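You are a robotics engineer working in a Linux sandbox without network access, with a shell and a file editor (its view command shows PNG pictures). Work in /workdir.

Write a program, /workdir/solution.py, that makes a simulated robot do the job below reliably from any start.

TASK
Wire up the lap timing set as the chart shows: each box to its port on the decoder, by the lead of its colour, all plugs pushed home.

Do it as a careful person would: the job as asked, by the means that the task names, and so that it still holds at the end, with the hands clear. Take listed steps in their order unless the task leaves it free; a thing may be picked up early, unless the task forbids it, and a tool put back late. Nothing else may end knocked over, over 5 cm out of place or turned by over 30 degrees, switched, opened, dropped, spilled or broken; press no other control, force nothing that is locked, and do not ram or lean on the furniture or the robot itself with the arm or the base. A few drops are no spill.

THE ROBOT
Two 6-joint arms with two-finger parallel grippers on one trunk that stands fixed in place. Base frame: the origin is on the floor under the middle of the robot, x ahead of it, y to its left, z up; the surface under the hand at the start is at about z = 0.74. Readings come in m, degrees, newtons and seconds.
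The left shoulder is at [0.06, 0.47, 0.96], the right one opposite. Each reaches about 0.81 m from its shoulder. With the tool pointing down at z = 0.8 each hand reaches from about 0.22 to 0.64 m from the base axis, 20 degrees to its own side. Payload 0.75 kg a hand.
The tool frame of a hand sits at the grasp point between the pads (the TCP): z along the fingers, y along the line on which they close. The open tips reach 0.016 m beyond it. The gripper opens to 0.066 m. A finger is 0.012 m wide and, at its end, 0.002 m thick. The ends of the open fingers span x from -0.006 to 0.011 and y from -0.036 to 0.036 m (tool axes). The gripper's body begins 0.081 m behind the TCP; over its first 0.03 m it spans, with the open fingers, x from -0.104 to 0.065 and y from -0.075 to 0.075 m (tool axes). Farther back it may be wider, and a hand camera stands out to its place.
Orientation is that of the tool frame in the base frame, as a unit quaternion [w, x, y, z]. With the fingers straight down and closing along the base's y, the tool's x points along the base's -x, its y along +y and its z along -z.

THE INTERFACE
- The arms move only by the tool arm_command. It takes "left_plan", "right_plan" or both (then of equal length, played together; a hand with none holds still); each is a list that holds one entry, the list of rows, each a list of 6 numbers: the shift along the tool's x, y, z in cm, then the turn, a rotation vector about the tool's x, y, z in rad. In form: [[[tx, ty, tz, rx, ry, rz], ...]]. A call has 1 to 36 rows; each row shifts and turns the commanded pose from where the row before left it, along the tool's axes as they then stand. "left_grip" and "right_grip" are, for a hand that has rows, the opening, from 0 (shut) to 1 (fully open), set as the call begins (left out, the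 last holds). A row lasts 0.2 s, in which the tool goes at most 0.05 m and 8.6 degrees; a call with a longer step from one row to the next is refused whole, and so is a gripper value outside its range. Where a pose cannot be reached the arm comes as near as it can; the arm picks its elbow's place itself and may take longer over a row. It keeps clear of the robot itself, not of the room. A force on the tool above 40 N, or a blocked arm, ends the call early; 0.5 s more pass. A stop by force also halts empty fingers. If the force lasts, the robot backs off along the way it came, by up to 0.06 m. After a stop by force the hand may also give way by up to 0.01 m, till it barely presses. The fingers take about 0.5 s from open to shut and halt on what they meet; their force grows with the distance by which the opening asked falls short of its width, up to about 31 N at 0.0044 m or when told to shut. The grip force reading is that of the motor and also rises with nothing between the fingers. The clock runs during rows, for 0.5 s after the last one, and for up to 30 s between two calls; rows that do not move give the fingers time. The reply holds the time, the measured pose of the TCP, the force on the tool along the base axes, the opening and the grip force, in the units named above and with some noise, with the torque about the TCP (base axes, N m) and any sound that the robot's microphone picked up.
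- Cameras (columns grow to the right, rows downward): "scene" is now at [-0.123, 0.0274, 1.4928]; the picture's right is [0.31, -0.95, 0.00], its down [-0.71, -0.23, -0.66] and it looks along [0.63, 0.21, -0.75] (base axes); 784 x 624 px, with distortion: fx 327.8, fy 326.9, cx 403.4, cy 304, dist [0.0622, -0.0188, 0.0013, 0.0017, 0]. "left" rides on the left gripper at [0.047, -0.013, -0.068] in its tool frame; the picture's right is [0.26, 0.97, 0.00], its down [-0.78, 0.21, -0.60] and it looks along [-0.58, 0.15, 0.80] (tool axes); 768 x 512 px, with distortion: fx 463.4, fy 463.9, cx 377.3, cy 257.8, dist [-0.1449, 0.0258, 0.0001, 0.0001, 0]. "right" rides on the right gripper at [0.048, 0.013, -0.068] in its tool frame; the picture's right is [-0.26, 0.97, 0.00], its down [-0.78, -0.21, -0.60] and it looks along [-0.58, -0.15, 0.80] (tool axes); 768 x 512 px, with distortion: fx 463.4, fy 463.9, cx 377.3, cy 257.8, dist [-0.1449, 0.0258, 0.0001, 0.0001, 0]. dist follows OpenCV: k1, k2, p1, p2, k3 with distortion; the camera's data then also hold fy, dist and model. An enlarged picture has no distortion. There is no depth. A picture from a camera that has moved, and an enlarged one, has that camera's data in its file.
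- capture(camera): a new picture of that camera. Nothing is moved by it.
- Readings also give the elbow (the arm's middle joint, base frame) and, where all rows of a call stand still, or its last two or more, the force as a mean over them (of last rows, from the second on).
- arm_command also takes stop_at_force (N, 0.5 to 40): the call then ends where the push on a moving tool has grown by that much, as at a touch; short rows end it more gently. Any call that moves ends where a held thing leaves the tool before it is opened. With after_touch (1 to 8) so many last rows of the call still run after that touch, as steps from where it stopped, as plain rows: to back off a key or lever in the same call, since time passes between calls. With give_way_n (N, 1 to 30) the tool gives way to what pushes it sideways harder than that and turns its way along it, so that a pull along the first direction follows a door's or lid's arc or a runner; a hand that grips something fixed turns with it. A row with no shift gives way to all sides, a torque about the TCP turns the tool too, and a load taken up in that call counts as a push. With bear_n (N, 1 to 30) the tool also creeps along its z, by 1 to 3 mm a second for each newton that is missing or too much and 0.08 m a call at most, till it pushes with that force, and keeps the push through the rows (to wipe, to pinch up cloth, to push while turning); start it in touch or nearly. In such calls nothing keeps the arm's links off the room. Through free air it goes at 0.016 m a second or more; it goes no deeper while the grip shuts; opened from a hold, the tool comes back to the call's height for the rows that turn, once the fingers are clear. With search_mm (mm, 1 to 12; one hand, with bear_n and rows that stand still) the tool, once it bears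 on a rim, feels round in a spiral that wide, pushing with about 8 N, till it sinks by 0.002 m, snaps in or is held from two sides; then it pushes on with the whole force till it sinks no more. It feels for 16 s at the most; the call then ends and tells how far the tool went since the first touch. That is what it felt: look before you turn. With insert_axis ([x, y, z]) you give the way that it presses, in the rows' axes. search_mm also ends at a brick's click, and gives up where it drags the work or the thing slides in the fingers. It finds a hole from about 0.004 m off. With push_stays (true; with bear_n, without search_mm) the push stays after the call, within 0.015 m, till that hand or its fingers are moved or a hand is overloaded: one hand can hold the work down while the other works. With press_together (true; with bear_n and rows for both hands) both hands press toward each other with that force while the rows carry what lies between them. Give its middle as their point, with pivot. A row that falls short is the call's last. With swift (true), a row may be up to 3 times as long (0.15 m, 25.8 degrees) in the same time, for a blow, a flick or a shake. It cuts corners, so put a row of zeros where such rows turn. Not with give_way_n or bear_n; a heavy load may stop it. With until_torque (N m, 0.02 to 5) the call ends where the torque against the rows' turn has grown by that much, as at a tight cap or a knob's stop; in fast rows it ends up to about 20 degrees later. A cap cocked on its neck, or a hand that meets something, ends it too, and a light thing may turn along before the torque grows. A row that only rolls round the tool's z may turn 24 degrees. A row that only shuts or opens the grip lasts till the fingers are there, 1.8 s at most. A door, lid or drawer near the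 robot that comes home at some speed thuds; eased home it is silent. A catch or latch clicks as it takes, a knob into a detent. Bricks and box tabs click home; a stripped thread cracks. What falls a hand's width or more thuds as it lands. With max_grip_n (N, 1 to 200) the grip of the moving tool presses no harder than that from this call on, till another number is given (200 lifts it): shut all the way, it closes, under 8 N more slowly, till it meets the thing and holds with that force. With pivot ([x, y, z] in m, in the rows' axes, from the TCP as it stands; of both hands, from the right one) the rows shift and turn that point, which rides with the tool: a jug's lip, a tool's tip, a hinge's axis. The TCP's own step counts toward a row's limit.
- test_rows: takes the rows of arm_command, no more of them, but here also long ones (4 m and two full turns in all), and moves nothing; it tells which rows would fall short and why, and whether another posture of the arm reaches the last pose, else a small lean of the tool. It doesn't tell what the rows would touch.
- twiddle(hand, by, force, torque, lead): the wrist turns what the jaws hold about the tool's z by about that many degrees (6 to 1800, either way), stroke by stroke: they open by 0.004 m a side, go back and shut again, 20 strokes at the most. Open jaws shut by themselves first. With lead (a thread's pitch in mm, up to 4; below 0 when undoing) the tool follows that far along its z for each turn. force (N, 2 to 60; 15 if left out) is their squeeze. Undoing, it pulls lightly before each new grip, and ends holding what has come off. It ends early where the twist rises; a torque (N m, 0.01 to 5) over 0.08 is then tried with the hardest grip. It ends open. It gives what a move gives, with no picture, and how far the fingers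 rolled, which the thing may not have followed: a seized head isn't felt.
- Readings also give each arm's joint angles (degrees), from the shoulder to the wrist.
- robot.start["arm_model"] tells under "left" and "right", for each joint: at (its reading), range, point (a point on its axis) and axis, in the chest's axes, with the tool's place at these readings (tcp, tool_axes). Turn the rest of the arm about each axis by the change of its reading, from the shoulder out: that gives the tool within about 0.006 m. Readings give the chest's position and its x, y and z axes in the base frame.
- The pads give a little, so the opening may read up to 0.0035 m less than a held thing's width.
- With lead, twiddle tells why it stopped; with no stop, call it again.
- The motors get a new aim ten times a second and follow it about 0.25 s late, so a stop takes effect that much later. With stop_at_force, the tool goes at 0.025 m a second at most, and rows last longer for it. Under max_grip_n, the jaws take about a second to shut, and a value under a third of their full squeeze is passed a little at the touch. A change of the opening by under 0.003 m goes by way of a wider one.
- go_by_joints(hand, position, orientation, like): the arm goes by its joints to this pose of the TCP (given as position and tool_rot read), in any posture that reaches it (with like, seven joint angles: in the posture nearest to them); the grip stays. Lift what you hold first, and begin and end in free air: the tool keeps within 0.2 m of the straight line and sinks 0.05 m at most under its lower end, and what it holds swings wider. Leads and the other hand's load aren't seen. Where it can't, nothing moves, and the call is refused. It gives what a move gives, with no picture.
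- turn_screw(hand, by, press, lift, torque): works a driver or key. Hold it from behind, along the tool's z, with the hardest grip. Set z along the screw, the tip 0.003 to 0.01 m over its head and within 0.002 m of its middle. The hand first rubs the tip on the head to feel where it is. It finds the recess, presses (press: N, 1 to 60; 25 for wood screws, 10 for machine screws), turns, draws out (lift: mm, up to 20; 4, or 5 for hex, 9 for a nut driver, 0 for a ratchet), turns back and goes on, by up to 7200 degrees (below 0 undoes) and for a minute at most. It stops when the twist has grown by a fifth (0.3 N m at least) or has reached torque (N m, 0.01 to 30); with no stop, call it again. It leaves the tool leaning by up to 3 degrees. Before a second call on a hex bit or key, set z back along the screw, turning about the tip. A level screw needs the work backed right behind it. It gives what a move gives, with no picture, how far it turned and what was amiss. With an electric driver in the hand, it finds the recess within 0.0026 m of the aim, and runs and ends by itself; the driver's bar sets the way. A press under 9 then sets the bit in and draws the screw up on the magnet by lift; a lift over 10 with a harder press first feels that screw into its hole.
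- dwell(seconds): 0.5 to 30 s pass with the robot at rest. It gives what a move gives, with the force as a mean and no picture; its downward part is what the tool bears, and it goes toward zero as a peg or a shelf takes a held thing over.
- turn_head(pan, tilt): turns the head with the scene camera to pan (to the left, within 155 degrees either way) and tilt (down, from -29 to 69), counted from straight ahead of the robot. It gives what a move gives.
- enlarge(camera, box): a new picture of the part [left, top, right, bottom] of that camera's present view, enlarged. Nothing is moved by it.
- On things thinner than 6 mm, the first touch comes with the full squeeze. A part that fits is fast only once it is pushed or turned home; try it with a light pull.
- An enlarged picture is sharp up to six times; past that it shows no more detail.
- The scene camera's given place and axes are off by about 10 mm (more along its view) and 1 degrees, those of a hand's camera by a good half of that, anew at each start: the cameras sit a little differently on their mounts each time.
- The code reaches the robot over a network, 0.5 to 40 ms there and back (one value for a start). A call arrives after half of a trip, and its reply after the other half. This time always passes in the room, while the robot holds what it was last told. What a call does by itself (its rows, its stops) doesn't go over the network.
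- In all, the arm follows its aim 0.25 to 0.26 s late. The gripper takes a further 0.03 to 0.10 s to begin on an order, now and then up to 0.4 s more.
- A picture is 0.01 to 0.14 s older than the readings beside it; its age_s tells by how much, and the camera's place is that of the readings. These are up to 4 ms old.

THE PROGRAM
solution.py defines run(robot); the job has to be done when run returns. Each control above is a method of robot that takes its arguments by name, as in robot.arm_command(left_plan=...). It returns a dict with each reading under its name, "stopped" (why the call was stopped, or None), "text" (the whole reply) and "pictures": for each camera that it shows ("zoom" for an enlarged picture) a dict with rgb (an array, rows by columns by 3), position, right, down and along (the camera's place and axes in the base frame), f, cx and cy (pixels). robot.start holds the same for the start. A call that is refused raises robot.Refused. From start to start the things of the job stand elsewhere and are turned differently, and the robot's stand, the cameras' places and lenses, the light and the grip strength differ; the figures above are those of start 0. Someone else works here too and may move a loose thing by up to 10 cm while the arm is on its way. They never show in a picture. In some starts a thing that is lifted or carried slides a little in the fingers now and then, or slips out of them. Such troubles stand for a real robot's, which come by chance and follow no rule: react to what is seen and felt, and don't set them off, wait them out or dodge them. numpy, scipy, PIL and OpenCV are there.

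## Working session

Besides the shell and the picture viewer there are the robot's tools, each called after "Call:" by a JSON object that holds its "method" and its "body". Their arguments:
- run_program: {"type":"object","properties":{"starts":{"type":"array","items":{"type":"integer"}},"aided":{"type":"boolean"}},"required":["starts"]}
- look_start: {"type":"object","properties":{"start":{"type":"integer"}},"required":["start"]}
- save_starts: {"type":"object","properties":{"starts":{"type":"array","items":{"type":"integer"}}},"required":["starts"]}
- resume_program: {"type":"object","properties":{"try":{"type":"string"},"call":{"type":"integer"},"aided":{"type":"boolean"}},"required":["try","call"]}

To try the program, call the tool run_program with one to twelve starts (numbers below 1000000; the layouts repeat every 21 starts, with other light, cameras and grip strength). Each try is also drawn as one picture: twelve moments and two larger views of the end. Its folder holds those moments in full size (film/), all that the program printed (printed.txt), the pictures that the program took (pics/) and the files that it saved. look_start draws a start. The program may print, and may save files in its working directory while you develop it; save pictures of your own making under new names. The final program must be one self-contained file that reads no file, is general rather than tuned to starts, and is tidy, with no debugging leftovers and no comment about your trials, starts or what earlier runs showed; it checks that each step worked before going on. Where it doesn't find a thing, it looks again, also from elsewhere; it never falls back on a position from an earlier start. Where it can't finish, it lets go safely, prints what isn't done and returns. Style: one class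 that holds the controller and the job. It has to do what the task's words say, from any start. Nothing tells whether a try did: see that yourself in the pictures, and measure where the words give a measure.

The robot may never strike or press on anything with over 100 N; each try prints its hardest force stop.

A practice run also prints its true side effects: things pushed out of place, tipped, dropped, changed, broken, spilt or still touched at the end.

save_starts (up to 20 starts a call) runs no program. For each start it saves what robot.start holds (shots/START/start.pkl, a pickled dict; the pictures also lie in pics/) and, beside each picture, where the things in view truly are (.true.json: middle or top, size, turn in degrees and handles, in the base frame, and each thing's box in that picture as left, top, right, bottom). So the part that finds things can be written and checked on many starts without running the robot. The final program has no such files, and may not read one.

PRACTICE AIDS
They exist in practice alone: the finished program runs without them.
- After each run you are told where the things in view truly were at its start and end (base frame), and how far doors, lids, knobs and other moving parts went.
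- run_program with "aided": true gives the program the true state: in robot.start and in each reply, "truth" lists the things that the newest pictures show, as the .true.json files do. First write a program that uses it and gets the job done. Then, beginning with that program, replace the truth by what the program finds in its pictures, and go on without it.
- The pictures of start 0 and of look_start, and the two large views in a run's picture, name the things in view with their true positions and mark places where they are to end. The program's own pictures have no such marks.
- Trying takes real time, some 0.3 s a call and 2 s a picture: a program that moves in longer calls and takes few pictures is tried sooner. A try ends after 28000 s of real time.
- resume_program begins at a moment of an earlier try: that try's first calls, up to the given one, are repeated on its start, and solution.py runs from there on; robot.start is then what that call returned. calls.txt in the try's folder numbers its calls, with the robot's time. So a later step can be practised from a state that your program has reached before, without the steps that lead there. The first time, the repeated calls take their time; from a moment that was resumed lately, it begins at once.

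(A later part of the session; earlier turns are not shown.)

```bash
cd /workdir && cat p1.py
```

```text
"""Wires up the lap timing set: each box to its port on the decoder, by the lead of its colour.

The printed labels on the fronts calibrate the cameras and the arms (one Kalman filter for all).
The head camera finds the plugs, a hand camera guides each grasp and each insertion.
Lengths are in metres and angles in radians unless a name or a comment says otherwise; poses are 4 x 4 matrices.
"""
from contextlib import suppress
from itertools import chain as chain_of

import cv2
import numpy as np
from scipy.spatial.transform import Rotation

HANDS = ("left", "right")
OUTWARD = {"left": 1, "right": -1}
UP = np.array([0.0, 0.0, 1.0])

# The rack's frame: origin in the decoder's middle port, x into the fronts, y to the left.
PORT_HEIGHT = 0.045
LEADS = {  # the chart's rows: label, where the two ports are along the rack, and the pin's length, width and height
    "yellow": dict(word="LOOP", decoder=0.10, box=0.3702, pin=(0.030, 0.00635, 0.00635)),
    "red": dict(word="POWER", decoder=0.05, box=0.2351, pin=(0.010, 0.0055, 0.0055)),
    "blue": dict(word="BOARD", decoder=0.0, box=-0.215, pin=(0.009, 0.012, 0.0045)),
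    "green": dict(word="LIGHTS", decoder=-0.05, box=-0.3177, pin=(0.014, 0.0035, 0.0035)),
    "white": dict(word="HORN", decoder=-0.10, box=-0.4022, pin=(0.014, 0.0035, 0.0035)),
}
PORTS = [(colour, side) for colour in LEADS for side in ("decoder", "box")]
BODIES = {colour: (0.016, 0.012) if colour == "blue" else (0.014, 0.014) for colour in LEADS}  # width, height
BODY_LENGTH, BOOT_LENGTH, BOOT_WIDTH = 0.030, 0.010, 0.008
PAINTS = {  # log(red / green) and log(blue / green), less those of the table
    "yellow": (-0.03, -1.3), "red": (0.8, 0.15), "blue": (-0.67, 0.86), "green": (-1.1, -0.3), "white": (-0.22, 0.23),
}

# A fingertip in the tool's frame, with y counted from the pad: its outline as the hand's camera sees it.
FINGER = np.array([(12.6, 9.5, -4.5), (8.0, 1.5, 16.1), (7.8, 0.2, 16.3), (-2.3, 0.2, 16.4), (-5.4, 0.2, -4.5),
                   (-5.4, 9.5, -4.5)]) / 1000
FINGER_ROOT = np.array([(-10, 0, -40), (6, 0, -40), (20, 6, -40), (20, 24, -40), (-10, 24, -40)]) / 1000
GRIPPER = np.array([(x, side * y, z) for side in (-1, 1)  # its corners that stand out farthest
                    for x, y, z in ((8, 16, 16), (-3, 16, 16), (25, 75, -81), (-25, 75, -81), (65, 35, -62), (-104, 40, -103))]) / 1000
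FINGERTIPS = (0, 0, 0.012)
FULL_GAP, TIP_CLEARANCE = 0.066, 0.0015
STAND = (0.195, 0.875)  # the robot's own stand fills the room up to this x and z

TILT = np.radians(40)  # of the fingers from the vertical, so that the hand stays behind the plug it pushes in
HOVER, CLOSE_LOOK, CRUISE = 0.085, 0.035, 0.875  # two heights over a grasp, and the TCP's z while it travels
GATE = 0.026  # from the tip to the port, where the held plug is measured for the last time
HOME = 0.0009  # a plug that looks farther than this from its seat is pushed again
PATIENCE = 10  # setbacks before a port is left alone
PARK = (0.34, 0.47, 1.0)
USUAL_JOINTS = np.radians([40, 30, 110, 100, -25, 100])
UNWOUND_JOINTS = np.radians([40, 30, 90, 0, 90, 40])
USUAL_STYLE = (TILT, 0.0, USUAL_JOINTS)  # of a grasp: the fingers' tilt, the hand's turn against the plug, the arm's posture
STYLES = [(tilt, flip, near) for tilt in (TILT, TILT / 2, 0.0) for flip in (0.0, np.pi) for near in (USUAL_JOINTS, UNWOUND_JOINTS)]
STIFFNESS = np.array([215.0, 280.0, 230.0])  # of the three big joints, N m per radian
USUAL_FRICTION = np.radians([(0, -0.5, -0.3), (0.18, 0.8, 0.35)])  # three big joints: their sag, and their play each way
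ON_TABLE = (0.001, 0.05, 0.15, 0.005, 0.005, 0.002)  # how far a plug may be from where it is expected, as a twist
IN_HAND = (0.001, 0.1, 0.012, 0.004, 0.0007, 0.003)
FIT_NOISE = np.array([0, 0.05, 0, 0, 0, 0.002])  # from above, smaller changes of a plug's pitch and height cannot be told

# Labels: the letters' left edges in hundredths of their height, and that height on the decoder and on the box.
WORDS = {
    "LOOP": ((-113, -66, 1, 68), 0.01388, 0.01705),
    "POWER": ((-159, -101, -37, 56, 107), 0.01238, 0.0170),
    "BOARD": ((-155, -91, -29, 37, 101), 0.01278, 0.0170),
    "LIGHTS": ((-157, -107, -79, -12, 52, 106), 0.01263, 0.01596),
    "HORN": ((-127, -59, 8, 72), 0.01388, 0.0170),
}
LABEL_DROP = {"decoder": 0.02472, "box": 0.02578}
GLYPHS = {
    "A": "22,101 0,1 13,1 18,25 38,25 43,1 54,1 35,99 | 27,78 34,35 20,35",
    "B": "1,99 1,1 29,1 39,3 49,12 52,25 49,44 37,53 45,58 49,65 49,87 42,95 35,99"
         " | 14,48 29,48 36,42 39,25 33,12 14,12 | 14,89 28,89 35,84 37,70 32,61 14,59",
    "D": "1,100 1,1 37,1 47,11 51,24 51,85 44,93 36,98 | 14,89 32,87 37,77 37,21 34,14 27,10 14,10",
    "E": "1,99 1,1 38,1 38,10 14,10 14,47 34,47 34,57 14,57 14,89 38,89 38,99",
    "G": "14,100 5,90 1,76 1,31 3,13 9,4 18,-1 32,-1 43,9 46,0 53,0 53,49 28,49 28,40 41,38 41,20 33,11 26,9"
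         " 17,14 14,31 17,84 22,89 33,89 39,82 39,68 52,68 52,88 45,96 37,100",
    "H": "1,99 1,1 14,1 14,46 39,46 39,1 53,1 53,99 40,99 40,57 14,57 14,99",
    "I": "1,99 1,1 13,1 13,99",
    "L": "1,99 1,1 38,1 38,10 14,10 14,99",
    "N": "1,99 1,1 11,1 11,67 40,1 49,1 49,99 38,99 38,36 10,99",
    "O": "28,101 9,96 3,88 0,74 0,27 3,12 11,3 26,-1 38,-1 48,7 54,19 54,30 52,86 43,98"
         " | 27,90 38,86 41,76 41,19 37,13 30,10 18,13 14,26 14,81 19,88",
    "P": "32,99 0,99 0,0 13,0 13,46 38,49 46,56 49,64 47,88 40,96 | 14,90 29,90 35,84 35,66 30,57 14,57",
    "R": "1,100 1,1 14,1 14,46 24,46 38,1 50,1 37,49 48,63 48,87 42,94 33,98 | 14,90 29,90 35,83 35,68 28,58 14,58",
    "S": "22,100 11,97 4,91 1,82 1,71 6,58 35,31 37,17 33,11 24,9 17,15 12,30 1,28 3,12 10,3 20,-1 30,-1 40,2"
         " 47,9 50,19 50,30 41,45 15,69 13,81 17,87 27,89 34,83 37,71 48,74 48,78 40,95",
    "T": "1,100 1,89 17,89 17,1 30,1 30,89 47,89 47,100",
    "W": "1,100 16,1 27,1 41,72 55,1 65,1 81,100 70,100 59,30 46,99 36,99 22,30 12,100",
}

# The filter's state: the rack (x, y, z, yaw), the head camera's error, and for each arm its joint offsets,
# its camera's error, a shift of its foot, and what is left over at the pose of its latest picture.
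RACK, HEAD = slice(0, 4), slice(4, 10)
OFFSETS = {"left": slice(10, 16), "right": slice(31, 37)}
MOUNT = {"left": slice(16, 22), "right": slice(37, 43)}
FOOT = {"left": slice(22, 25), "right": slice(43, 46)}
LOCAL = {"left": slice(25, 31), "right": slice(46, 52)}
LOCAL_SPREAD = np.array([0.002] * 3 + [0.0004] * 3)
ARM_SPREAD = np.r_[[0.015] * 3, [0.035] * 3, [0.01] * 3, [0.005] * 3, [0.002] * 3, LOCAL_SPREAD]
SPREAD = np.r_[0.04, 0.08, 0.003, 0.06, [0.015] * 3, [0.01] * 3, ARM_SPREAD, ARM_SPREAD]


def pose_of(axes=np.eye(3), at=(0, 0, 0)):
    pose = np.eye(4)
    pose[:3, :3], pose[:3, 3] = axes, at
    return pose


def turn(vector):
    return cv2.Rodrigues(np.array(vector, float))[0]


def twist(values):
    """The pose that turns by the first three values and shifts by the last three."""
    return pose_of(turn(values[:3]), values[3:])


def untwist(pose):
    return np.r_[Rotation.from_matrix(pose[:3, :3]).as_rotvec(), pose[:3, 3]]


def inverse(pose):
    return pose_of(pose[:3, :3].T, -pose[:3, :3].T @ pose[:3, 3])


def carry(pose, points):
    return np.asarray(points) @ pose[:3, :3].T + pose[:3, 3]


def shifted(pose, x=0.0, y=0.0, z=0.0):
    """The pose moved along the axes of the frame that it is given in."""
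    return pose_of(at=(x, y, z)) @ pose


def distance(pose, other):
    return np.linalg.norm(pose[:3, 3] - other[:3, 3])


def yaw_of(pose):
    return np.arctan2(pose[1, 0], pose[0, 0])


def slopes(function, values, step=1e-5):
    """A function's flattened value and its Jacobian."""
    value = function(values).ravel()
    return value, np.transpose([(function(values + step * unit).ravel() - value) / step for unit in np.eye(len(values))])


def project(view, points):
    """Pixels of points that are given in the camera's frame; far outside the picture for those it cannot see."""
    depth = np.maximum(points[..., 2], 1e-3)
    x, y = points[..., 0] / depth, points[..., 1] / depth
    k1, k2, p1, p2 = view.get("dist", np.zeros(5))[:4]
    square = x * x + y * y
    gain = 1 + k1 * square + k2 * square * square
    column = view["f"] * (x * gain + 2 * p1 * x * y + p2 * (square + 2 * x * x)) + view["cx"]
    row = view.get("fy", view["f"]) * (y * gain + 2 * p2 * x * y + p1 * (square + 2 * y * y)) + view["cy"]
    return np.where((square < 2.2)[..., None], np.stack([column, row], -1), -1e4)


def within(view, pixels, border=1):
    height, width = view["rgb"].shape[:2]
    return ((pixels > border) & (pixels < (width - 1 - border, height - 1 - border))).all(-1)


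def sample(image, pixels):
    return cv2.remap(image, pixels.astype(np.float32), None, cv2.INTER_LINEAR, borderMode=cv2.BORDER_REPLICATE)


def outline(width, height, bevel=0.0002):
    """Points around a section: a circle where width and height agree, else a rectangle with rounded corners."""
    radius = width / 2 if width == height else bevel
    angles = (np.arange(24) + 0.5) * np.pi / 12
    around = np.c_[np.cos(angles), np.sin(angles)]
    return around * radius + np.sign(around) * (width / 2 - radius, height / 2 - radius)


def front_mark(layers, margin, x=0.0):
    """A pattern on the fronts, from layers of (polygons in the rack's y and z, shade)."""
    def lift(points):
        return np.c_[np.full(len(points), x), points]
    corners = np.vstack([polygon for polygons, _ in layers for polygon in polygons])
    low, high = corners.min(0) - margin, corners.max(0) + margin
    cell = lift([low, (high[0], low[1]), high, (low[0], high[1])])
    return dict(layers=[([lift(polygon) for polygon in polygons], shade) for polygons, shade in layers],
                cell=cell, centre=cell.mean(0))


def front_marks():
    """The ten labels as whole words, and the finer marks: their letters and the ports."""
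    words, details = [], []
    for colour, lead in LEADS.items():
        starts, *heights = WORDS[lead["word"]]
        for side, height in zip(("decoder", "box"), heights):
            ink = -1 if side == "box" and colour in ("yellow", "white") else 1
            letters = []
            for letter, start in zip(lead["word"], starts):
                parts = [np.array([corner.split(",") for corner in part.split()], float) for part in GLYPHS[letter].split("|")]
                letters.append([(part + (start, -50)) * (-height / 100, height / 100) + (lead[side], -LABEL_DROP[side])
                                for part in parts])
            words.append(front_mark([(sum(letters, []), ink)], 0.15 * height))
            details += [front_mark([(parts, ink)], (0.1 * height, 0.2 * height))
                        for letter, parts in zip(lead["word"], letters) if letter != "I"]
            _, width, height = lead["pin"]
            rim, hole = (outline(width + grown, height + grown) + (lead[side], 0) for grown in (0.0023, 0.0007))
            details.append(front_mark([([rim], 0.4 + 0.4 * ink), ([hole], -1)], 0.0015, x=-0.0004))
    return words, details


def finger_marks(gap):
    marks = []
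    for side in (-1, 1):
        def place(points):
            return (points + (0, gap / 2, 0)) * (1, side, 1)
        cell = place(np.array([(-4, -4, 16), (13, -4, 16), (13, 7, 16), (-4, 7, 16)]) / 1000)
        marks.append(dict(layers=[([place(FINGER)], -1)], cell=cell, centre=place(FINGER[2]),
                          solid=place(np.vstack([FINGER, FINGER_ROOT]))))
    return marks


def match(view, mark, to_camera, reach):
    """Where a mark's centre shows within reach (pixels, each way) of its expected place, and how well it fits."""
    cell = project(view, carry(to_camera, mark["cell"]))
    if (cell < -5e3).any() or not 30 < cv2.contourArea(cell.astype(np.float32)) < 6e4:
        return None, 0
    corner = np.floor(cell.min(0)).astype(int)
    size = np.ceil(cell.max(0)).astype(int) - corner + 1
    low = np.maximum(corner - reach, 0)
    high = np.minimum(corner + size + reach, view["grey"].shape[::-1])
    if (high - low < size + 2).any():
        return None, 0
    canvas = np.zeros(size[::-1] * 4, np.float32)
    for polygons, shade in mark["layers"]:
        drawn = [(project(view, carry(to_camera, polygon)) - corner) * 64 + 24 for polygon in polygons]
        cv2.fillPoly(canvas, [np.round(polygon).astype(np.int32) for polygon in drawn], shade, shift=4)
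    pattern = cv2.GaussianBlur(cv2.resize(canvas, tuple(size), interpolation=cv2.INTER_AREA), (0, 0), 1.0)
    mask = cv2.fillConvexPoly(np.zeros_like(pattern), np.round(cell - corner).astype(np.int32), 1)
    scores = cv2.matchTemplate(view["grey"][low[1]:high[1], low[0]:high[0]], pattern, cv2.TM_CCOEFF_NORMED, mask=mask)
    scores[~(np.abs(scores) <= 1)] = 0
    row, column = np.unravel_index(scores.argmax(), scores.shape)
    if not (0 < row < len(scores) - 1 and 0 < column < scores.shape[1] - 1):
        return None, 0
    peak = np.array([column + summit(*scores[row, column - 1:column + 2]), row + summit(*scores[row - 1:row + 2, column])])
    return project(view, carry(to_camera, mark["centre"])) + low + peak - corner, scores[row, column]


def summit(before, top, after):
    """Where a parabola through three samples peaks, counted from the middle one."""
    return 0.5 * (before - after) / np.minimum(before - 2 * top + after, -1e-9)


def fuse(predict, seen, noise, mean, cov, start=None, rounds=3):
    """Iterated Kalman update that discounts outliers. Rows of seen belong together; also returns their misfits."""
    estimate = mean if start is None else start
    weights = np.ones(len(seen))
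    for _ in range(rounds):
        value, jacobian = slopes(predict, estimate)
        innovation = seen.ravel() - value + jacobian @ (estimate - mean)
        for _ in range(5):
            variance = np.repeat(noise ** 2 / weights, seen[0].size)
            gain = np.linalg.solve(jacobian @ cov @ jacobian.T + np.diag(variance), jacobian @ cov).T
            step = gain @ innovation
            misfit = np.linalg.norm((innovation - jacobian @ step).reshape(len(seen), -1), axis=1) / noise
            weights = 1 / (1 + (misfit / 2.5) ** 2)
        estimate = mean + step
    cov = cov - gain @ jacobian @ cov
    return estimate, (cov + cov.T) / 2, misfit


def ramp(values, low, high):
    return np.clip((values - low) / (high - low), 0, 1)


def paint_maps(rgb):
    """For each lead's colour, and for black, how surely each pixel has it. The brown table is the yardstick."""
    logs = np.log(cv2.GaussianBlur(rgb.astype(np.float32), (0, 0), 0.7) + 8)
    light = logs[..., 1]
    tint = logs[..., ::2] - light[..., None]
    brown = (tint[..., 0] > 0.08) & (tint[..., 0] < 0.5) & (tint[..., 1] < -0.08) & (tint[..., 1] > -0.55)
    if brown.sum() < 500:
        brown[:] = True
    brown &= light > np.percentile(light[brown], 85) - 0.6
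    tint -= np.median(tint[brown], axis=0)
    table = (brown & (np.abs(tint).max(-1) < 0.12)).astype(np.float32)
    share, total = (cv2.blur(cv2.blur(image, (61, 61)), (61, 61)) for image in (table, table * light))
    light = light - (total + 0.01 * np.median(light[brown])) / (share + 0.01)
    maps = {"black": ramp(-light, 0.6, 1.0)}
    for colour, (red, blue) in PAINTS.items():
        square = red * red + blue * blue
        along = (tint[..., 0] * red + tint[..., 1] * blue) / square
        across = np.abs(tint[..., 0] * blue - tint[..., 1] * red) / square
        if colour == "white":
            maps[colour] = ramp(light, 0.0, 0.25) * ramp(along, 0.25, 0.55) * ramp(-np.hypot(along - 0.9, across), -1.0, -0.7)
        else:
            least = {"yellow": -0.7, "red": -1.6}.get(colour, -1.0)
            maps[colour] = ramp(along, 0.25, 0.5) * ramp(0.55 * along - across, 0, 0.08) * ramp(light, least, least + 0.3)
    return {name: image.astype(np.float32) for name, image in maps.items()}


def patch(length, width, step=0.002):
    """A grid of points in a plug's x and y."""
    x, y = np.meshgrid(np.arange(length[0], length[1] + 1e-6, step), np.arange(width[0], width[1] + 1e-6, step))
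    return np.c_[x.ravel(), y.ravel()]


def plug_parts(colour):
    """Body, pin and boot as convex clouds in the plug's frame: origin in the body's middle, x toward the tip."""
    def rod(start, end, width, height, bevel, rear, front):
        rings = ((start, rear), (start + rear, 0), (end - 2 * front, 0), (end, front))
        return np.vstack([np.insert(outline(width - 2 * less, height - 2 * less, bevel), 0, x, axis=1) for x, less in rings])
    end = BODY_LENGTH / 2
    length, *section = LEADS[colour]["pin"]
    bevel = 0.0012 if colour == "blue" else 0.0002
    return (rod(-end, end, *BODIES[colour], bevel, 0.6 * bevel, 0.4 * bevel),
            rod(end, end + length, *section, 0.0002, 0, 0.0003 if colour == "blue" else 0.001),
            rod(-end - BOOT_LENGTH, -end, BOOT_WIDTH, BOOT_WIDTH, 0, 0.0012, 0))


def hull_of(view, to_camera, cloud):
    return cv2.convexHull(project(view, carry(to_camera, cloud)).astype(np.float32))


def contour(view, to_camera, cloud, hiding):
    """Points along a convex cloud's silhouette that no hull in hiding covers, with their pixels and outward normals."""
    pixels = project(view, carry(to_camera, cloud))
    order = cv2.convexHull(pixels.astype(np.float32), returnPoints=False).ravel()
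    order = np.r_[order, order[0]]
    run = np.r_[0, np.cumsum(np.linalg.norm(np.diff(pixels[order], axis=0), axis=1))]
    stations = np.arange(0, run[-1], 4.0)
    points = np.transpose([np.interp(stations, run, cloud[order, axis]) for axis in range(3)])
    pixels = project(view, carry(to_camera, points))
    ahead, behind = np.roll(pixels, -1, 0) - pixels, pixels - np.roll(pixels, 1, 0)
    normals = (ahead + behind)[:, ::-1] * (1, -1)
    normals /= np.linalg.norm(normals, axis=1)[:, None] + 1e-9
    normals *= np.sign(np.sum(normals * (pixels - pixels.mean(0)), axis=1))[:, None]
    keep = within(view, pixels, 4) & (np.sum(ahead * behind, axis=1) > 0.8 * np.linalg.norm(ahead, axis=1) * np.linalg.norm(behind, axis=1))
    for hull in hiding:
        keep &= np.array([cv2.pointPolygonTest(hull, tuple(pixel), True) < -3 for pixel in pixels])
    return points[keep], pixels[keep], normals[keep]


def edge_offsets(pixels, normals, reach, rgb=None, paint=None):
    """How far along each normal the strongest edge lies, and whether it is a clear one.

    An edge is a step in the colour picture, or the end of the paint, or both if both are given."""
    steps = np.arange(-reach - 3, reach + 4)
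    places = pixels[:, None] + steps[:, None] * normals[:, None]
    strength = 1
    if rgb is not None:
        profiles = sample(rgb, places).astype(np.float32)
        strength = np.linalg.norm(profiles[:, 1:-3] - profiles[:, 3:-1], axis=-1) / 80
    if paint is not None:
        profiles = sample(paint, places)
        fall = profiles[:, :-4] - profiles[:, 4:]
        strength = strength * (fall if rgb is None else ramp(fall, 0, 0.3))
    best = (strength[:, 1:-1] * (1 - 0.3 * np.abs(steps[3:-3]) / reach)).argmax(1) + 1
    before, top, after = (strength[np.arange(len(best)), best + shift] for shift in (-1, 0, 1))
    return steps[best + 2] + summit(before, top, after), (top > 0.2) & (top >= before) & (top >= after)


def fit_plug(view, to_camera, colour, spread, reach):
    """Fits a plug's outline to a picture. Returns the twist from its expected pose, and the share of the body's
    outline that then lies on edges. Spread tells how far each part of that twist may go."""
    (body, *others), shift, share = plug_parts(colour), np.zeros(6), 0.0
    for stage, span in enumerate((reach, reach, 10, 5, 3, 3, 2)):
        pose, rgb = to_camera @ twist(shift), view["rgb"] if stage >= 4 else None
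        traces = [contour(view, pose, body, view["fingers"])]
        if len(traces[0][0]) < 8:
            return shift, 0.0
        edges = [edge_offsets(*traces[0][1:], span, rgb, view["paint"][colour])]
        for part in others if stage >= 4 else ():
            trace = contour(view, pose, part, view["fingers"] + [hull_of(view, pose, body)])
            if len(trace[0]):
                traces.append(trace)
                edges.append(edge_offsets(*trace[1:], span, rgb))
        points, pixels, normals = (np.concatenate(column) for column in zip(*traces))
        offsets, clear = (np.concatenate(column) for column in zip(*edges))
        if clear.sum() < 8:
            return shift, 0.0

        def predict(values):
            return np.sum((project(view, carry(to_camera @ twist(values), points)) - pixels) * normals, axis=1)[clear]
        noise = np.full(clear.sum(), 0.6 if stage >= 4 else 1 + span / 4)
        freedom = np.multiply(spread, 1 if stage >= 3 else (1, 0.2, 1, 1, 1, 0.3))
        shift, _, misfit = fuse(predict, offsets[clear, None], noise, np.zeros(6), np.diag(freedom ** 2), shift, rounds=1)
        clear[clear] = misfit < 2.5
        share = clear[:len(traces[0][0])].mean()
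    return shift, share


def distinct(plugs):
    """The plugs, best first, without those that are a better one seen again."""
    kept = []
    for plug in sorted(plugs, key=lambda plug: -plug["score"]):
        if all(plug["colour"] != other["colour"] or distance(plug["pose"], other["pose"]) > 0.014 for other in kept):
            kept.append(plug)
    return kept


def arm_chain(model, chest):
    """An arm's six turning joints in the base frame."""
    turning = [index for index, axis in enumerate(model["axis"]) if np.any(axis)]
    axes = np.array(model["axis"])[turning]
    tool = Rotation.from_matrix(np.transpose(model["tool_axes"])).as_matrix()
    return dict(turning=turning, zero=np.radians(model["at"])[turning], limits=np.radians(model["range"])[turning],
                points=np.array(model["point"])[turning] + chest, axes=axes / np.linalg.norm(axes, axis=1)[:, None],
                tool=pose_of(tool, np.add(model["tcp"], chest)))


def forward(chain, joints, with_jacobian=False):
    pose, axes, points = np.eye(4), [], []
    for axis, point, angle in zip(chain["axes"], chain["points"], joints - chain["zero"]):
        axes.append(pose[:3, :3] @ axis)
        points.append(carry(pose, point))
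        rotation = turn(axis * angle)
        pose = pose @ pose_of(rotation, point - rotation @ point)
    pose = pose @ chain["tool"]
    if with_jacobian:
        return pose, np.c_[axes, np.cross(axes, pose[:3, 3] - np.array(points))].T
    return pose


def solve(chain, pose, joints):
    """Joint angles for a tool pose, by Newton's method from the given ones; None where it is out of reach."""
    for _ in range(30):
        now, jacobian = forward(chain, joints, True)
        error = np.r_[cv2.Rodrigues(pose[:3, :3] @ now[:3, :3].T)[0].ravel(), pose[:3, 3] - now[:3, 3]]
        if np.abs(error).max() < 5e-5:
            return joints
        step = np.linalg.solve(jacobian.T @ jacobian + 1e-5 * np.eye(6), jacobian.T @ error)
        joints = joints + step * min(1, 0.3 / np.abs(step[:3]).max(), 0.8 / np.abs(step).max())
    return joints if np.abs(error).max() < 2e-3 else None


def place_tcp(chain, position, joints):
    """The joint angles with the first three changed so that the TCP is at a position."""
    for _ in range(4):
        now, jacobian = forward(chain, joints, True)
        lever = jacobian[3:, :3]
        step = np.linalg.solve(lever.T @ lever + 1e-5 * np.eye(3), lever.T @ (position - now[:3, 3]))
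        joints = joints + np.r_[step.clip(-0.3, 0.3), 0, 0, 0]
    return joints


def waypoints(chain, start, goal, stride):
    """Joint angles along a way on which the TCP goes straight and the wrist's joints turn evenly.

    A straight wrist would leave two joints undecided, so it is passed in one plain bend."""
    begin, end = (forward(chain, joints)[:3, 3] for joints in (start, goal))
    count = int(max(np.linalg.norm(end - begin) / stride, np.abs(goal - start).max() / 0.16)) + 1
    way = [start]
    for share in np.arange(1, count + 1) / count:
        joints = start + share * (goal - start)
        side = np.copysign(1, joints[4])
        for bend in ((-0.035, 0.096) if side * way[-1][4] < 0 else ()) + (max(abs(joints[4]), 0.045),):
            way.append(place_tcp(chain, begin + share * (end - begin), np.r_[joints[:4], side * bend, joints[5]]))
    return way[1:]


def margin(chain, joints):
    """How far the nearest joint is from its limit, or the elbow or the wrist from being straight."""
    return min((joints - chain["limits"][:, 0]).min(), (chain["limits"][:, 1] - joints).min(), (joints[2] - 0.3) / 2,
               1.5 * abs(joints[4]) - 0.03)


def posture(chain, pose, near):
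    """The joint angles for a tool pose whose wrist is wound most like near. They may pass a limit a little."""
    joints = solve(chain, pose, near)
    if joints is None:
        return None
    wrists = np.array([joints[3:], joints[3:] * (1, -1, 1) + (np.pi, 0, np.pi)])
    wrists = (wrists + np.pi) % (2 * np.pi) - np.pi
    wrists = np.vstack([wrists + 2 * np.pi * np.array([a, 0, b]) for a in (-1, 0, 1) for b in (-1, 0, 1)])
    beyond = np.abs(wrists - wrists.clip(*chain["limits"][3:].T)).sum(1)
    change = wrists - near[3:]
    cost = 60 * beyond + np.abs(change).sum(1) + 3 * np.abs(change[:, 0] + change[:, 2])
    return np.r_[joints[:3], wrists[cost.argmin()]]


def tool_axes(yaw, tilt):
    """The fingers point down, tilted ahead, and the hand's camera rides above them."""
    return turn(yaw * UP) @ turn((0, -tilt, 0)) @ np.diag([1.0, -1.0, -1.0])


def grasp_of(colour, tilt=TILT, along=0.0, skew=0.0):
    """The tool's pose in a lying plug's frame, with the pads this far ahead of the body's middle and turned by skew."""
    axes = tool_axes(0, tilt)
    tips = FINGER[2:4] @ axes.T
    place = (0.0055 * np.sin(tilt) - tips[:, 0].mean(), 0, TIP_CLEARANCE - tips[:, 2].min() - BODIES[colour][1] / 2)
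    return pose_of(turn(skew * UP), (along, 0, 0)) @ pose_of(axes, place)


def between_pads(held):
    """A plug's pose in the tool's frame, centred and squared as the shut fingers leave it."""
    axis = held[:3, 0] * (1, 0, 1)
    axis, side = axis / np.linalg.norm(axis), np.array([0, np.sign(held[1, 1]), 0])
    return pose_of(np.c_[axis, side, np.cross(axis, side)], held[:3, 3] * (1, 0, 1))


def tip_of(colour):
    return BODY_LENGTH / 2 + LEADS[colour]["pin"][0]


def paint_at(view, to_camera, points, colours):
    """How surely any of the colours shows at each of the points."""
    pixels = project(view, carry(to_camera, points))
    return np.max([sample(view["paint"][colour], pixels[None])[0] for colour in colours], axis=0) * within(view, pixels)


def overlaid(view, to_camera, colour):
    """The places along a plug at which another lead's cable lies over it. The steel pin would pass for white."""
    places, others = [], set(LEADS) - {colour}
    for length, half, height, colours in (((-0.013, 0.013), 0.004, BODIES[colour][1] / 2, others),
                                          ((0.018, tip_of(colour) - 0.001), 0.001, 0.002, others - {"white"})):
        for x in np.arange(*length, 0.001):
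            points = np.array([(x, y, height) for y in np.linspace(-half, half, 9)])
            foreign = (paint_at(view, to_camera, points, colours) > 0.9) & (paint_at(view, to_camera, points, [colour]) < 0.3)
            if foreign.mean() > (0.3 if half > 0.002 else 0.7):
                places.append(x)
    return np.array(places)


def shoulder(view, to_camera, colour):
    """How clearly a plug's coloured body and its dark boot show where they should meet."""
    body, boot = (np.insert(patch(length, (-0.002, 0.002), 0.0005), 2, BOOT_WIDTH / 2, axis=1)
                  for length in ((-0.0148, -0.006), (-0.024, -0.0152)))
    light, dark = (sample(view["grey"], project(view, carry(to_camera, points))[None]).mean() for points in (body, boot))
    return paint_at(view, to_camera, body * (1, 2, 1), [colour]).mean() * np.clip(1.5 * (light - dark), 0, None) ** 0.5


def flanks(view, to_camera, length, width=(0.010, 0.014)):
    """How much cable shows beside a stretch of a plug, to its left and to its right (m of a cable's run along it)."""
    strip = np.insert(patch(length, width, 0.001), 2, 0.007, axis=1)
    return np.array([paint_at(view, to_camera, strip * (1, side, 1), LEADS).mean() for side in (1, -1)]) * np.ptp(length)


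class Setback(Exception):
    """A step has not worked."""
```

```bash
cd /workdir && cat p3.py
```

```text
class Wirer:
    def __init__(self, robot):
        self.robot = robot
        self.reading = robot.start
        self.chain = {hand: arm_chain(robot.start["arm_model"][hand], robot.start["chest position"]) for hand in HANDS}
        self.mount = {}
        self.state = np.r_[0.55, -0.02, 0.74 + PORT_HEIGHT, np.zeros(len(SPREAD) - 3)]
        self.cov = np.diag(SPREAD ** 2)
        self.words, self.details = front_marks()
        self.fingers_seen = dict.fromkeys(HANDS, 0)
        self.command = {hand: self.tcp(hand) for hand in HANDS}
        self.aim = {hand: self.joints(hand) for hand in HANDS}
        self.friction = {hand: USUAL_FRICTION.copy() for hand in HANDS}
        self.open_ports = list(PORTS)
        self.setbacks = dict.fromkeys(PORTS, 0)
        self.head, self.overview = None, []  # the head camera's whole view, and its latest enlarged ones
        self.held = None  # the pose in the tool's frame of the plug that the working hand holds

    # ---- calibration ----

    @staticmethod
    def given_pose(picture):
        axes = np.transpose([picture["right"], picture["down"], picture["along"]])
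        return pose_of(Rotation.from_matrix(axes).as_matrix(), picture["position"])

    def tcp(self, hand):
        """The tool's pose as the motors read it."""
        axes = Rotation.from_quat(self.reading[hand + "_tool_rot"], scalar_first=True).as_matrix()
        return pose_of(axes, self.reading[hand + "_position"])

    def joints(self, hand):
        """The joint readings, sharpened by the TCP's position, which is given more finely."""
        rounded = np.radians(self.reading[hand + "_joint angles"])[self.chain[hand]["turning"]]
        return place_tcp(self.chain[hand], self.reading[hand + "_position"], rounded)

    def make_view(self, camera, picture):
        grey = np.log(cv2.cvtColor(np.ascontiguousarray(picture["rgb"]), cv2.COLOR_RGB2GRAY).astype(np.float32) + 15)
        view = dict(picture, camera=camera, pose=self.given_pose(picture), grey=cv2.GaussianBlur(grey - grey.mean(), (0, 0), 0.7))
        view["paint"], view["fingers"] = paint_maps(picture["rgb"]), []
        if camera in HANDS:
            self.forget_local(camera)
            view["gap"], view["joints"] = self.reading[camera + "_finger_gap"], self.joints(camera)
            on_tool = inverse(forward(self.chain[camera], view["joints"])) @ view["pose"]
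            view["rest"] = on_tool @ inverse(self.mount.setdefault(camera, on_tool))
            to_camera = inverse(self.camera_in_tool(camera, self.state))
            view["fingers"] = [hull_of(view, to_camera, mark["solid"]) for mark in finger_marks(view["gap"])]
        return view

    def forget_local(self, hand):
        local = LOCAL[hand]
        self.state[local] = self.cov[local, :] = self.cov[:, local] = 0
        self.cov[local, local] = np.diag(LOCAL_SPREAD ** 2)

    def rack(self, state=None):
        x, y, z, yaw = (self.state if state is None else state)[RACK]
        return pose_of(turn(yaw * UP), (x, y, z))

    def tool_pose(self, hand, joints, rest, state):
        """Where the tool truly is at these joint readings; rest is what their rounding hides."""
        pose = forward(self.chain[hand], joints + state[OFFSETS[hand]]) @ rest @ twist(state[LOCAL[hand]])
        return pose_of(at=state[FOOT[hand]]) @ pose

    def tool(self, hand):
        return self.tool_pose(hand, self.joints(hand), np.eye(4), self.state)

    def camera_in_tool(self, hand, state):
        return self.mount[hand] @ twist(state[MOUNT[hand]])

    def camera_pose(self, view, state=None):
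        state, camera = self.state if state is None else state, view["camera"]
        if camera not in HANDS:
            return view["pose"] @ twist(state[HEAD])
        return self.tool_pose(camera, view["joints"], view["rest"], state) @ self.camera_in_tool(camera, state)

    def sight(self, view, marks, to_camera, state, cov, least):
        """The marks that show where the given belief allows them, each as (score, centre, pixel)."""
        centres = np.array([mark["centre"] for mark in marks])
        _, jacobian = slopes(lambda values: project(view, carry(to_camera(values), centres)), state)
        spread = np.sqrt(np.einsum("ij,jk,ik->i", jacobian, cov, jacobian)).reshape(-1, 2)
        pose, found = to_camera(state), []
        for mark, reach in zip(marks, np.minimum(3 * spread + 4, 400).astype(int)):
            pixel, score = match(view, mark, pose, reach)
            if score > least:
                found.append((score, mark["centre"], pixel))
        return found

    def weigh(self, view, found, to_camera, slack, start=None):
        """The belief after these sightings, which may be off by slack (m), and how many of them agree with it."""
        centres, pixels = (np.array([entry[index] for entry in found]) for index in (1, 2))
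        noise = np.hypot(0.25, slack * view["f"] / carry(to_camera(self.state), centres)[:, 2])
        state, cov, misfit = fuse(lambda values: project(view, carry(to_camera(values), centres)),
                                  pixels, noise, self.state, self.cov, start, rounds=2)
        return state, cov, int((misfit < 3).sum())

    def register(self, view):
        """Refines the calibration by the labels and ports in a view; returns how many marks bore it out."""
        def to_camera(state):
            return inverse(self.camera_pose(view, state)) @ self.rack(state)
        words = sorted(self.sight(view, self.words, to_camera, self.state, self.cov, 0.45), key=lambda entry: -entry[0])
        best = (self.state, self.cov, 0)
        for seed in [[word] for word in words[:4]] or [[]]:
            state, cov, agreeing = self.weigh(view, seed, to_camera, 0.001) if seed else best
            for marks, least, slack in ((self.words, 0.5, 0.001), (self.details, 0.6, 0.0003), (self.details, 0.7, 0.0001)):
                found = self.sight(view, marks, to_camera, state, cov, least)
                state, cov, agreeing = self.weigh(view, found, to_camera, slack, state) if found else (state, cov, 0)
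            if agreeing > best[2]:
                best = (state, cov, agreeing)
            if agreeing >= 8:
                break
        if best[2] < (3 if np.trace(self.cov[RACK, RACK]) < 1e-3 else 8):
            return 0
        self.state, self.cov = best[:2]
        return best[2]

    def register_fingers(self, view):
        """Ties a hand's camera to its fingertips."""
        hand = view["camera"]

        def to_camera(state):
            return inverse(self.camera_in_tool(hand, state))
        state, cov = self.state, self.cov
        for least in (0.75, 0.85):
            found = self.sight(view, finger_marks(view["gap"]), to_camera, state, cov + np.diag(SPREAD ** 2) * 0.01, least)
            if len(found) < 2:
                return
            state, cov, agreeing = self.weigh(view, found, to_camera, 0.0002, state)
        if agreeing == 2:
            self.state, self.cov = state, cov
            self.fingers_seen[hand] += 1

    # ---- finding plugs ----

    def lying(self, colour, x, y, yaw):
        """The pose of a plug that lies on the table there."""
        return pose_of(turn(yaw * UP), (x, y, self.state[RACK][2] - PORT_HEIGHT + BODIES[colour][1] / 2))

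    def find_plugs(self, view, colours, near, reach):
        """The plugs that lie within reach (m, in x and y) of a place, best first."""
        step = 0.001
        low = np.subtract(near[:2], reach) - 0.04
        x, y = np.meshgrid(*(np.arange(start, start + 2 * span + 0.08, step) for start, span in zip(low, reach)))
        grid = np.stack([x, y, np.full_like(x, self.state[RACK][2] - PORT_HEIGHT + 0.007)], -1)
        pixels = project(view, carry(inverse(self.camera_pose(view)), grid))
        usable = within(view, pixels) & (carry(inverse(self.rack()), grid)[..., 0] < -0.006)
        maps = {name: sample(image, pixels) * usable.astype(np.float32) for name, image in view["paint"].items()}
        zones = ((None, patch((-0.014, 0.014), (-0.005, 0.005)), 1.0),
                 (None, np.vstack([patch((-0.012, 0.012), side) for side in ((-0.014, -0.012), (0.012, 0.014))]), -0.5),
                 (None, patch((0.021, 0.025), (-0.006, 0.006)), -0.3),
                 (None, patch((-0.024, -0.02), (-0.006, 0.006)), -0.3),
                 ("black", patch((-0.024, -0.018), (-0.002, 0.002)), 0.3),
                 (None, patch((-0.036, -0.03), (-0.004, 0.004)), 0.4))
        yaws, slides = (values.ravel() for values in np.meshgrid(np.radians(np.arange(-180, 180, 4)), np.arange(-8, 9, 2) * step))
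        ahead = np.c_[np.cos(yaws), np.sin(yaws)]
        bases = np.stack([ahead, ahead[:, ::-1] * (-1, 1)], 1)
        plugs = []
        for colour in colours:
            thick = cv2.GaussianBlur(maps[colour], (0, 0), 5.5)
            for row, column in np.argwhere((thick > 0.45) & (thick == cv2.dilate(thick, np.ones((15, 15), np.uint8))))[:40]:
                centres = np.array([x[row, column], y[row, column]]) + ahead * slides[:, None]
                scores = sum(weight * sample(maps[name or colour], (centres[:, None] + points @ bases - low) / step).mean(1)
                             for name, points, weight in zones)
                best = scores.argmax()
                if scores[best] > 0.65 and (np.abs(centres[best] - near[:2]) < reach).all():
                    plugs.append(dict(colour=colour, score=scores[best], pose=self.lying(colour, *centres[best], yaws[best])))
        return distinct(plug for plug in plugs if not self.is_seated(view, plug))

    def is_seated(self, view, plug):
        """Whether what seems to lie on the table is a plug in its port, on the same line of sight."""
        eye = self.camera_pose(view)[:3, 3]
        ray = (plug["pose"][:3, 3] - eye) / np.linalg.norm(plug["pose"][:3, 3] - eye)
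        return any(np.linalg.norm(np.cross(self.seat(port)[:3, 3] - eye, ray)) < 0.012
                   for port in PORTS if port[0] == plug["colour"] and port not in self.open_ports)
```

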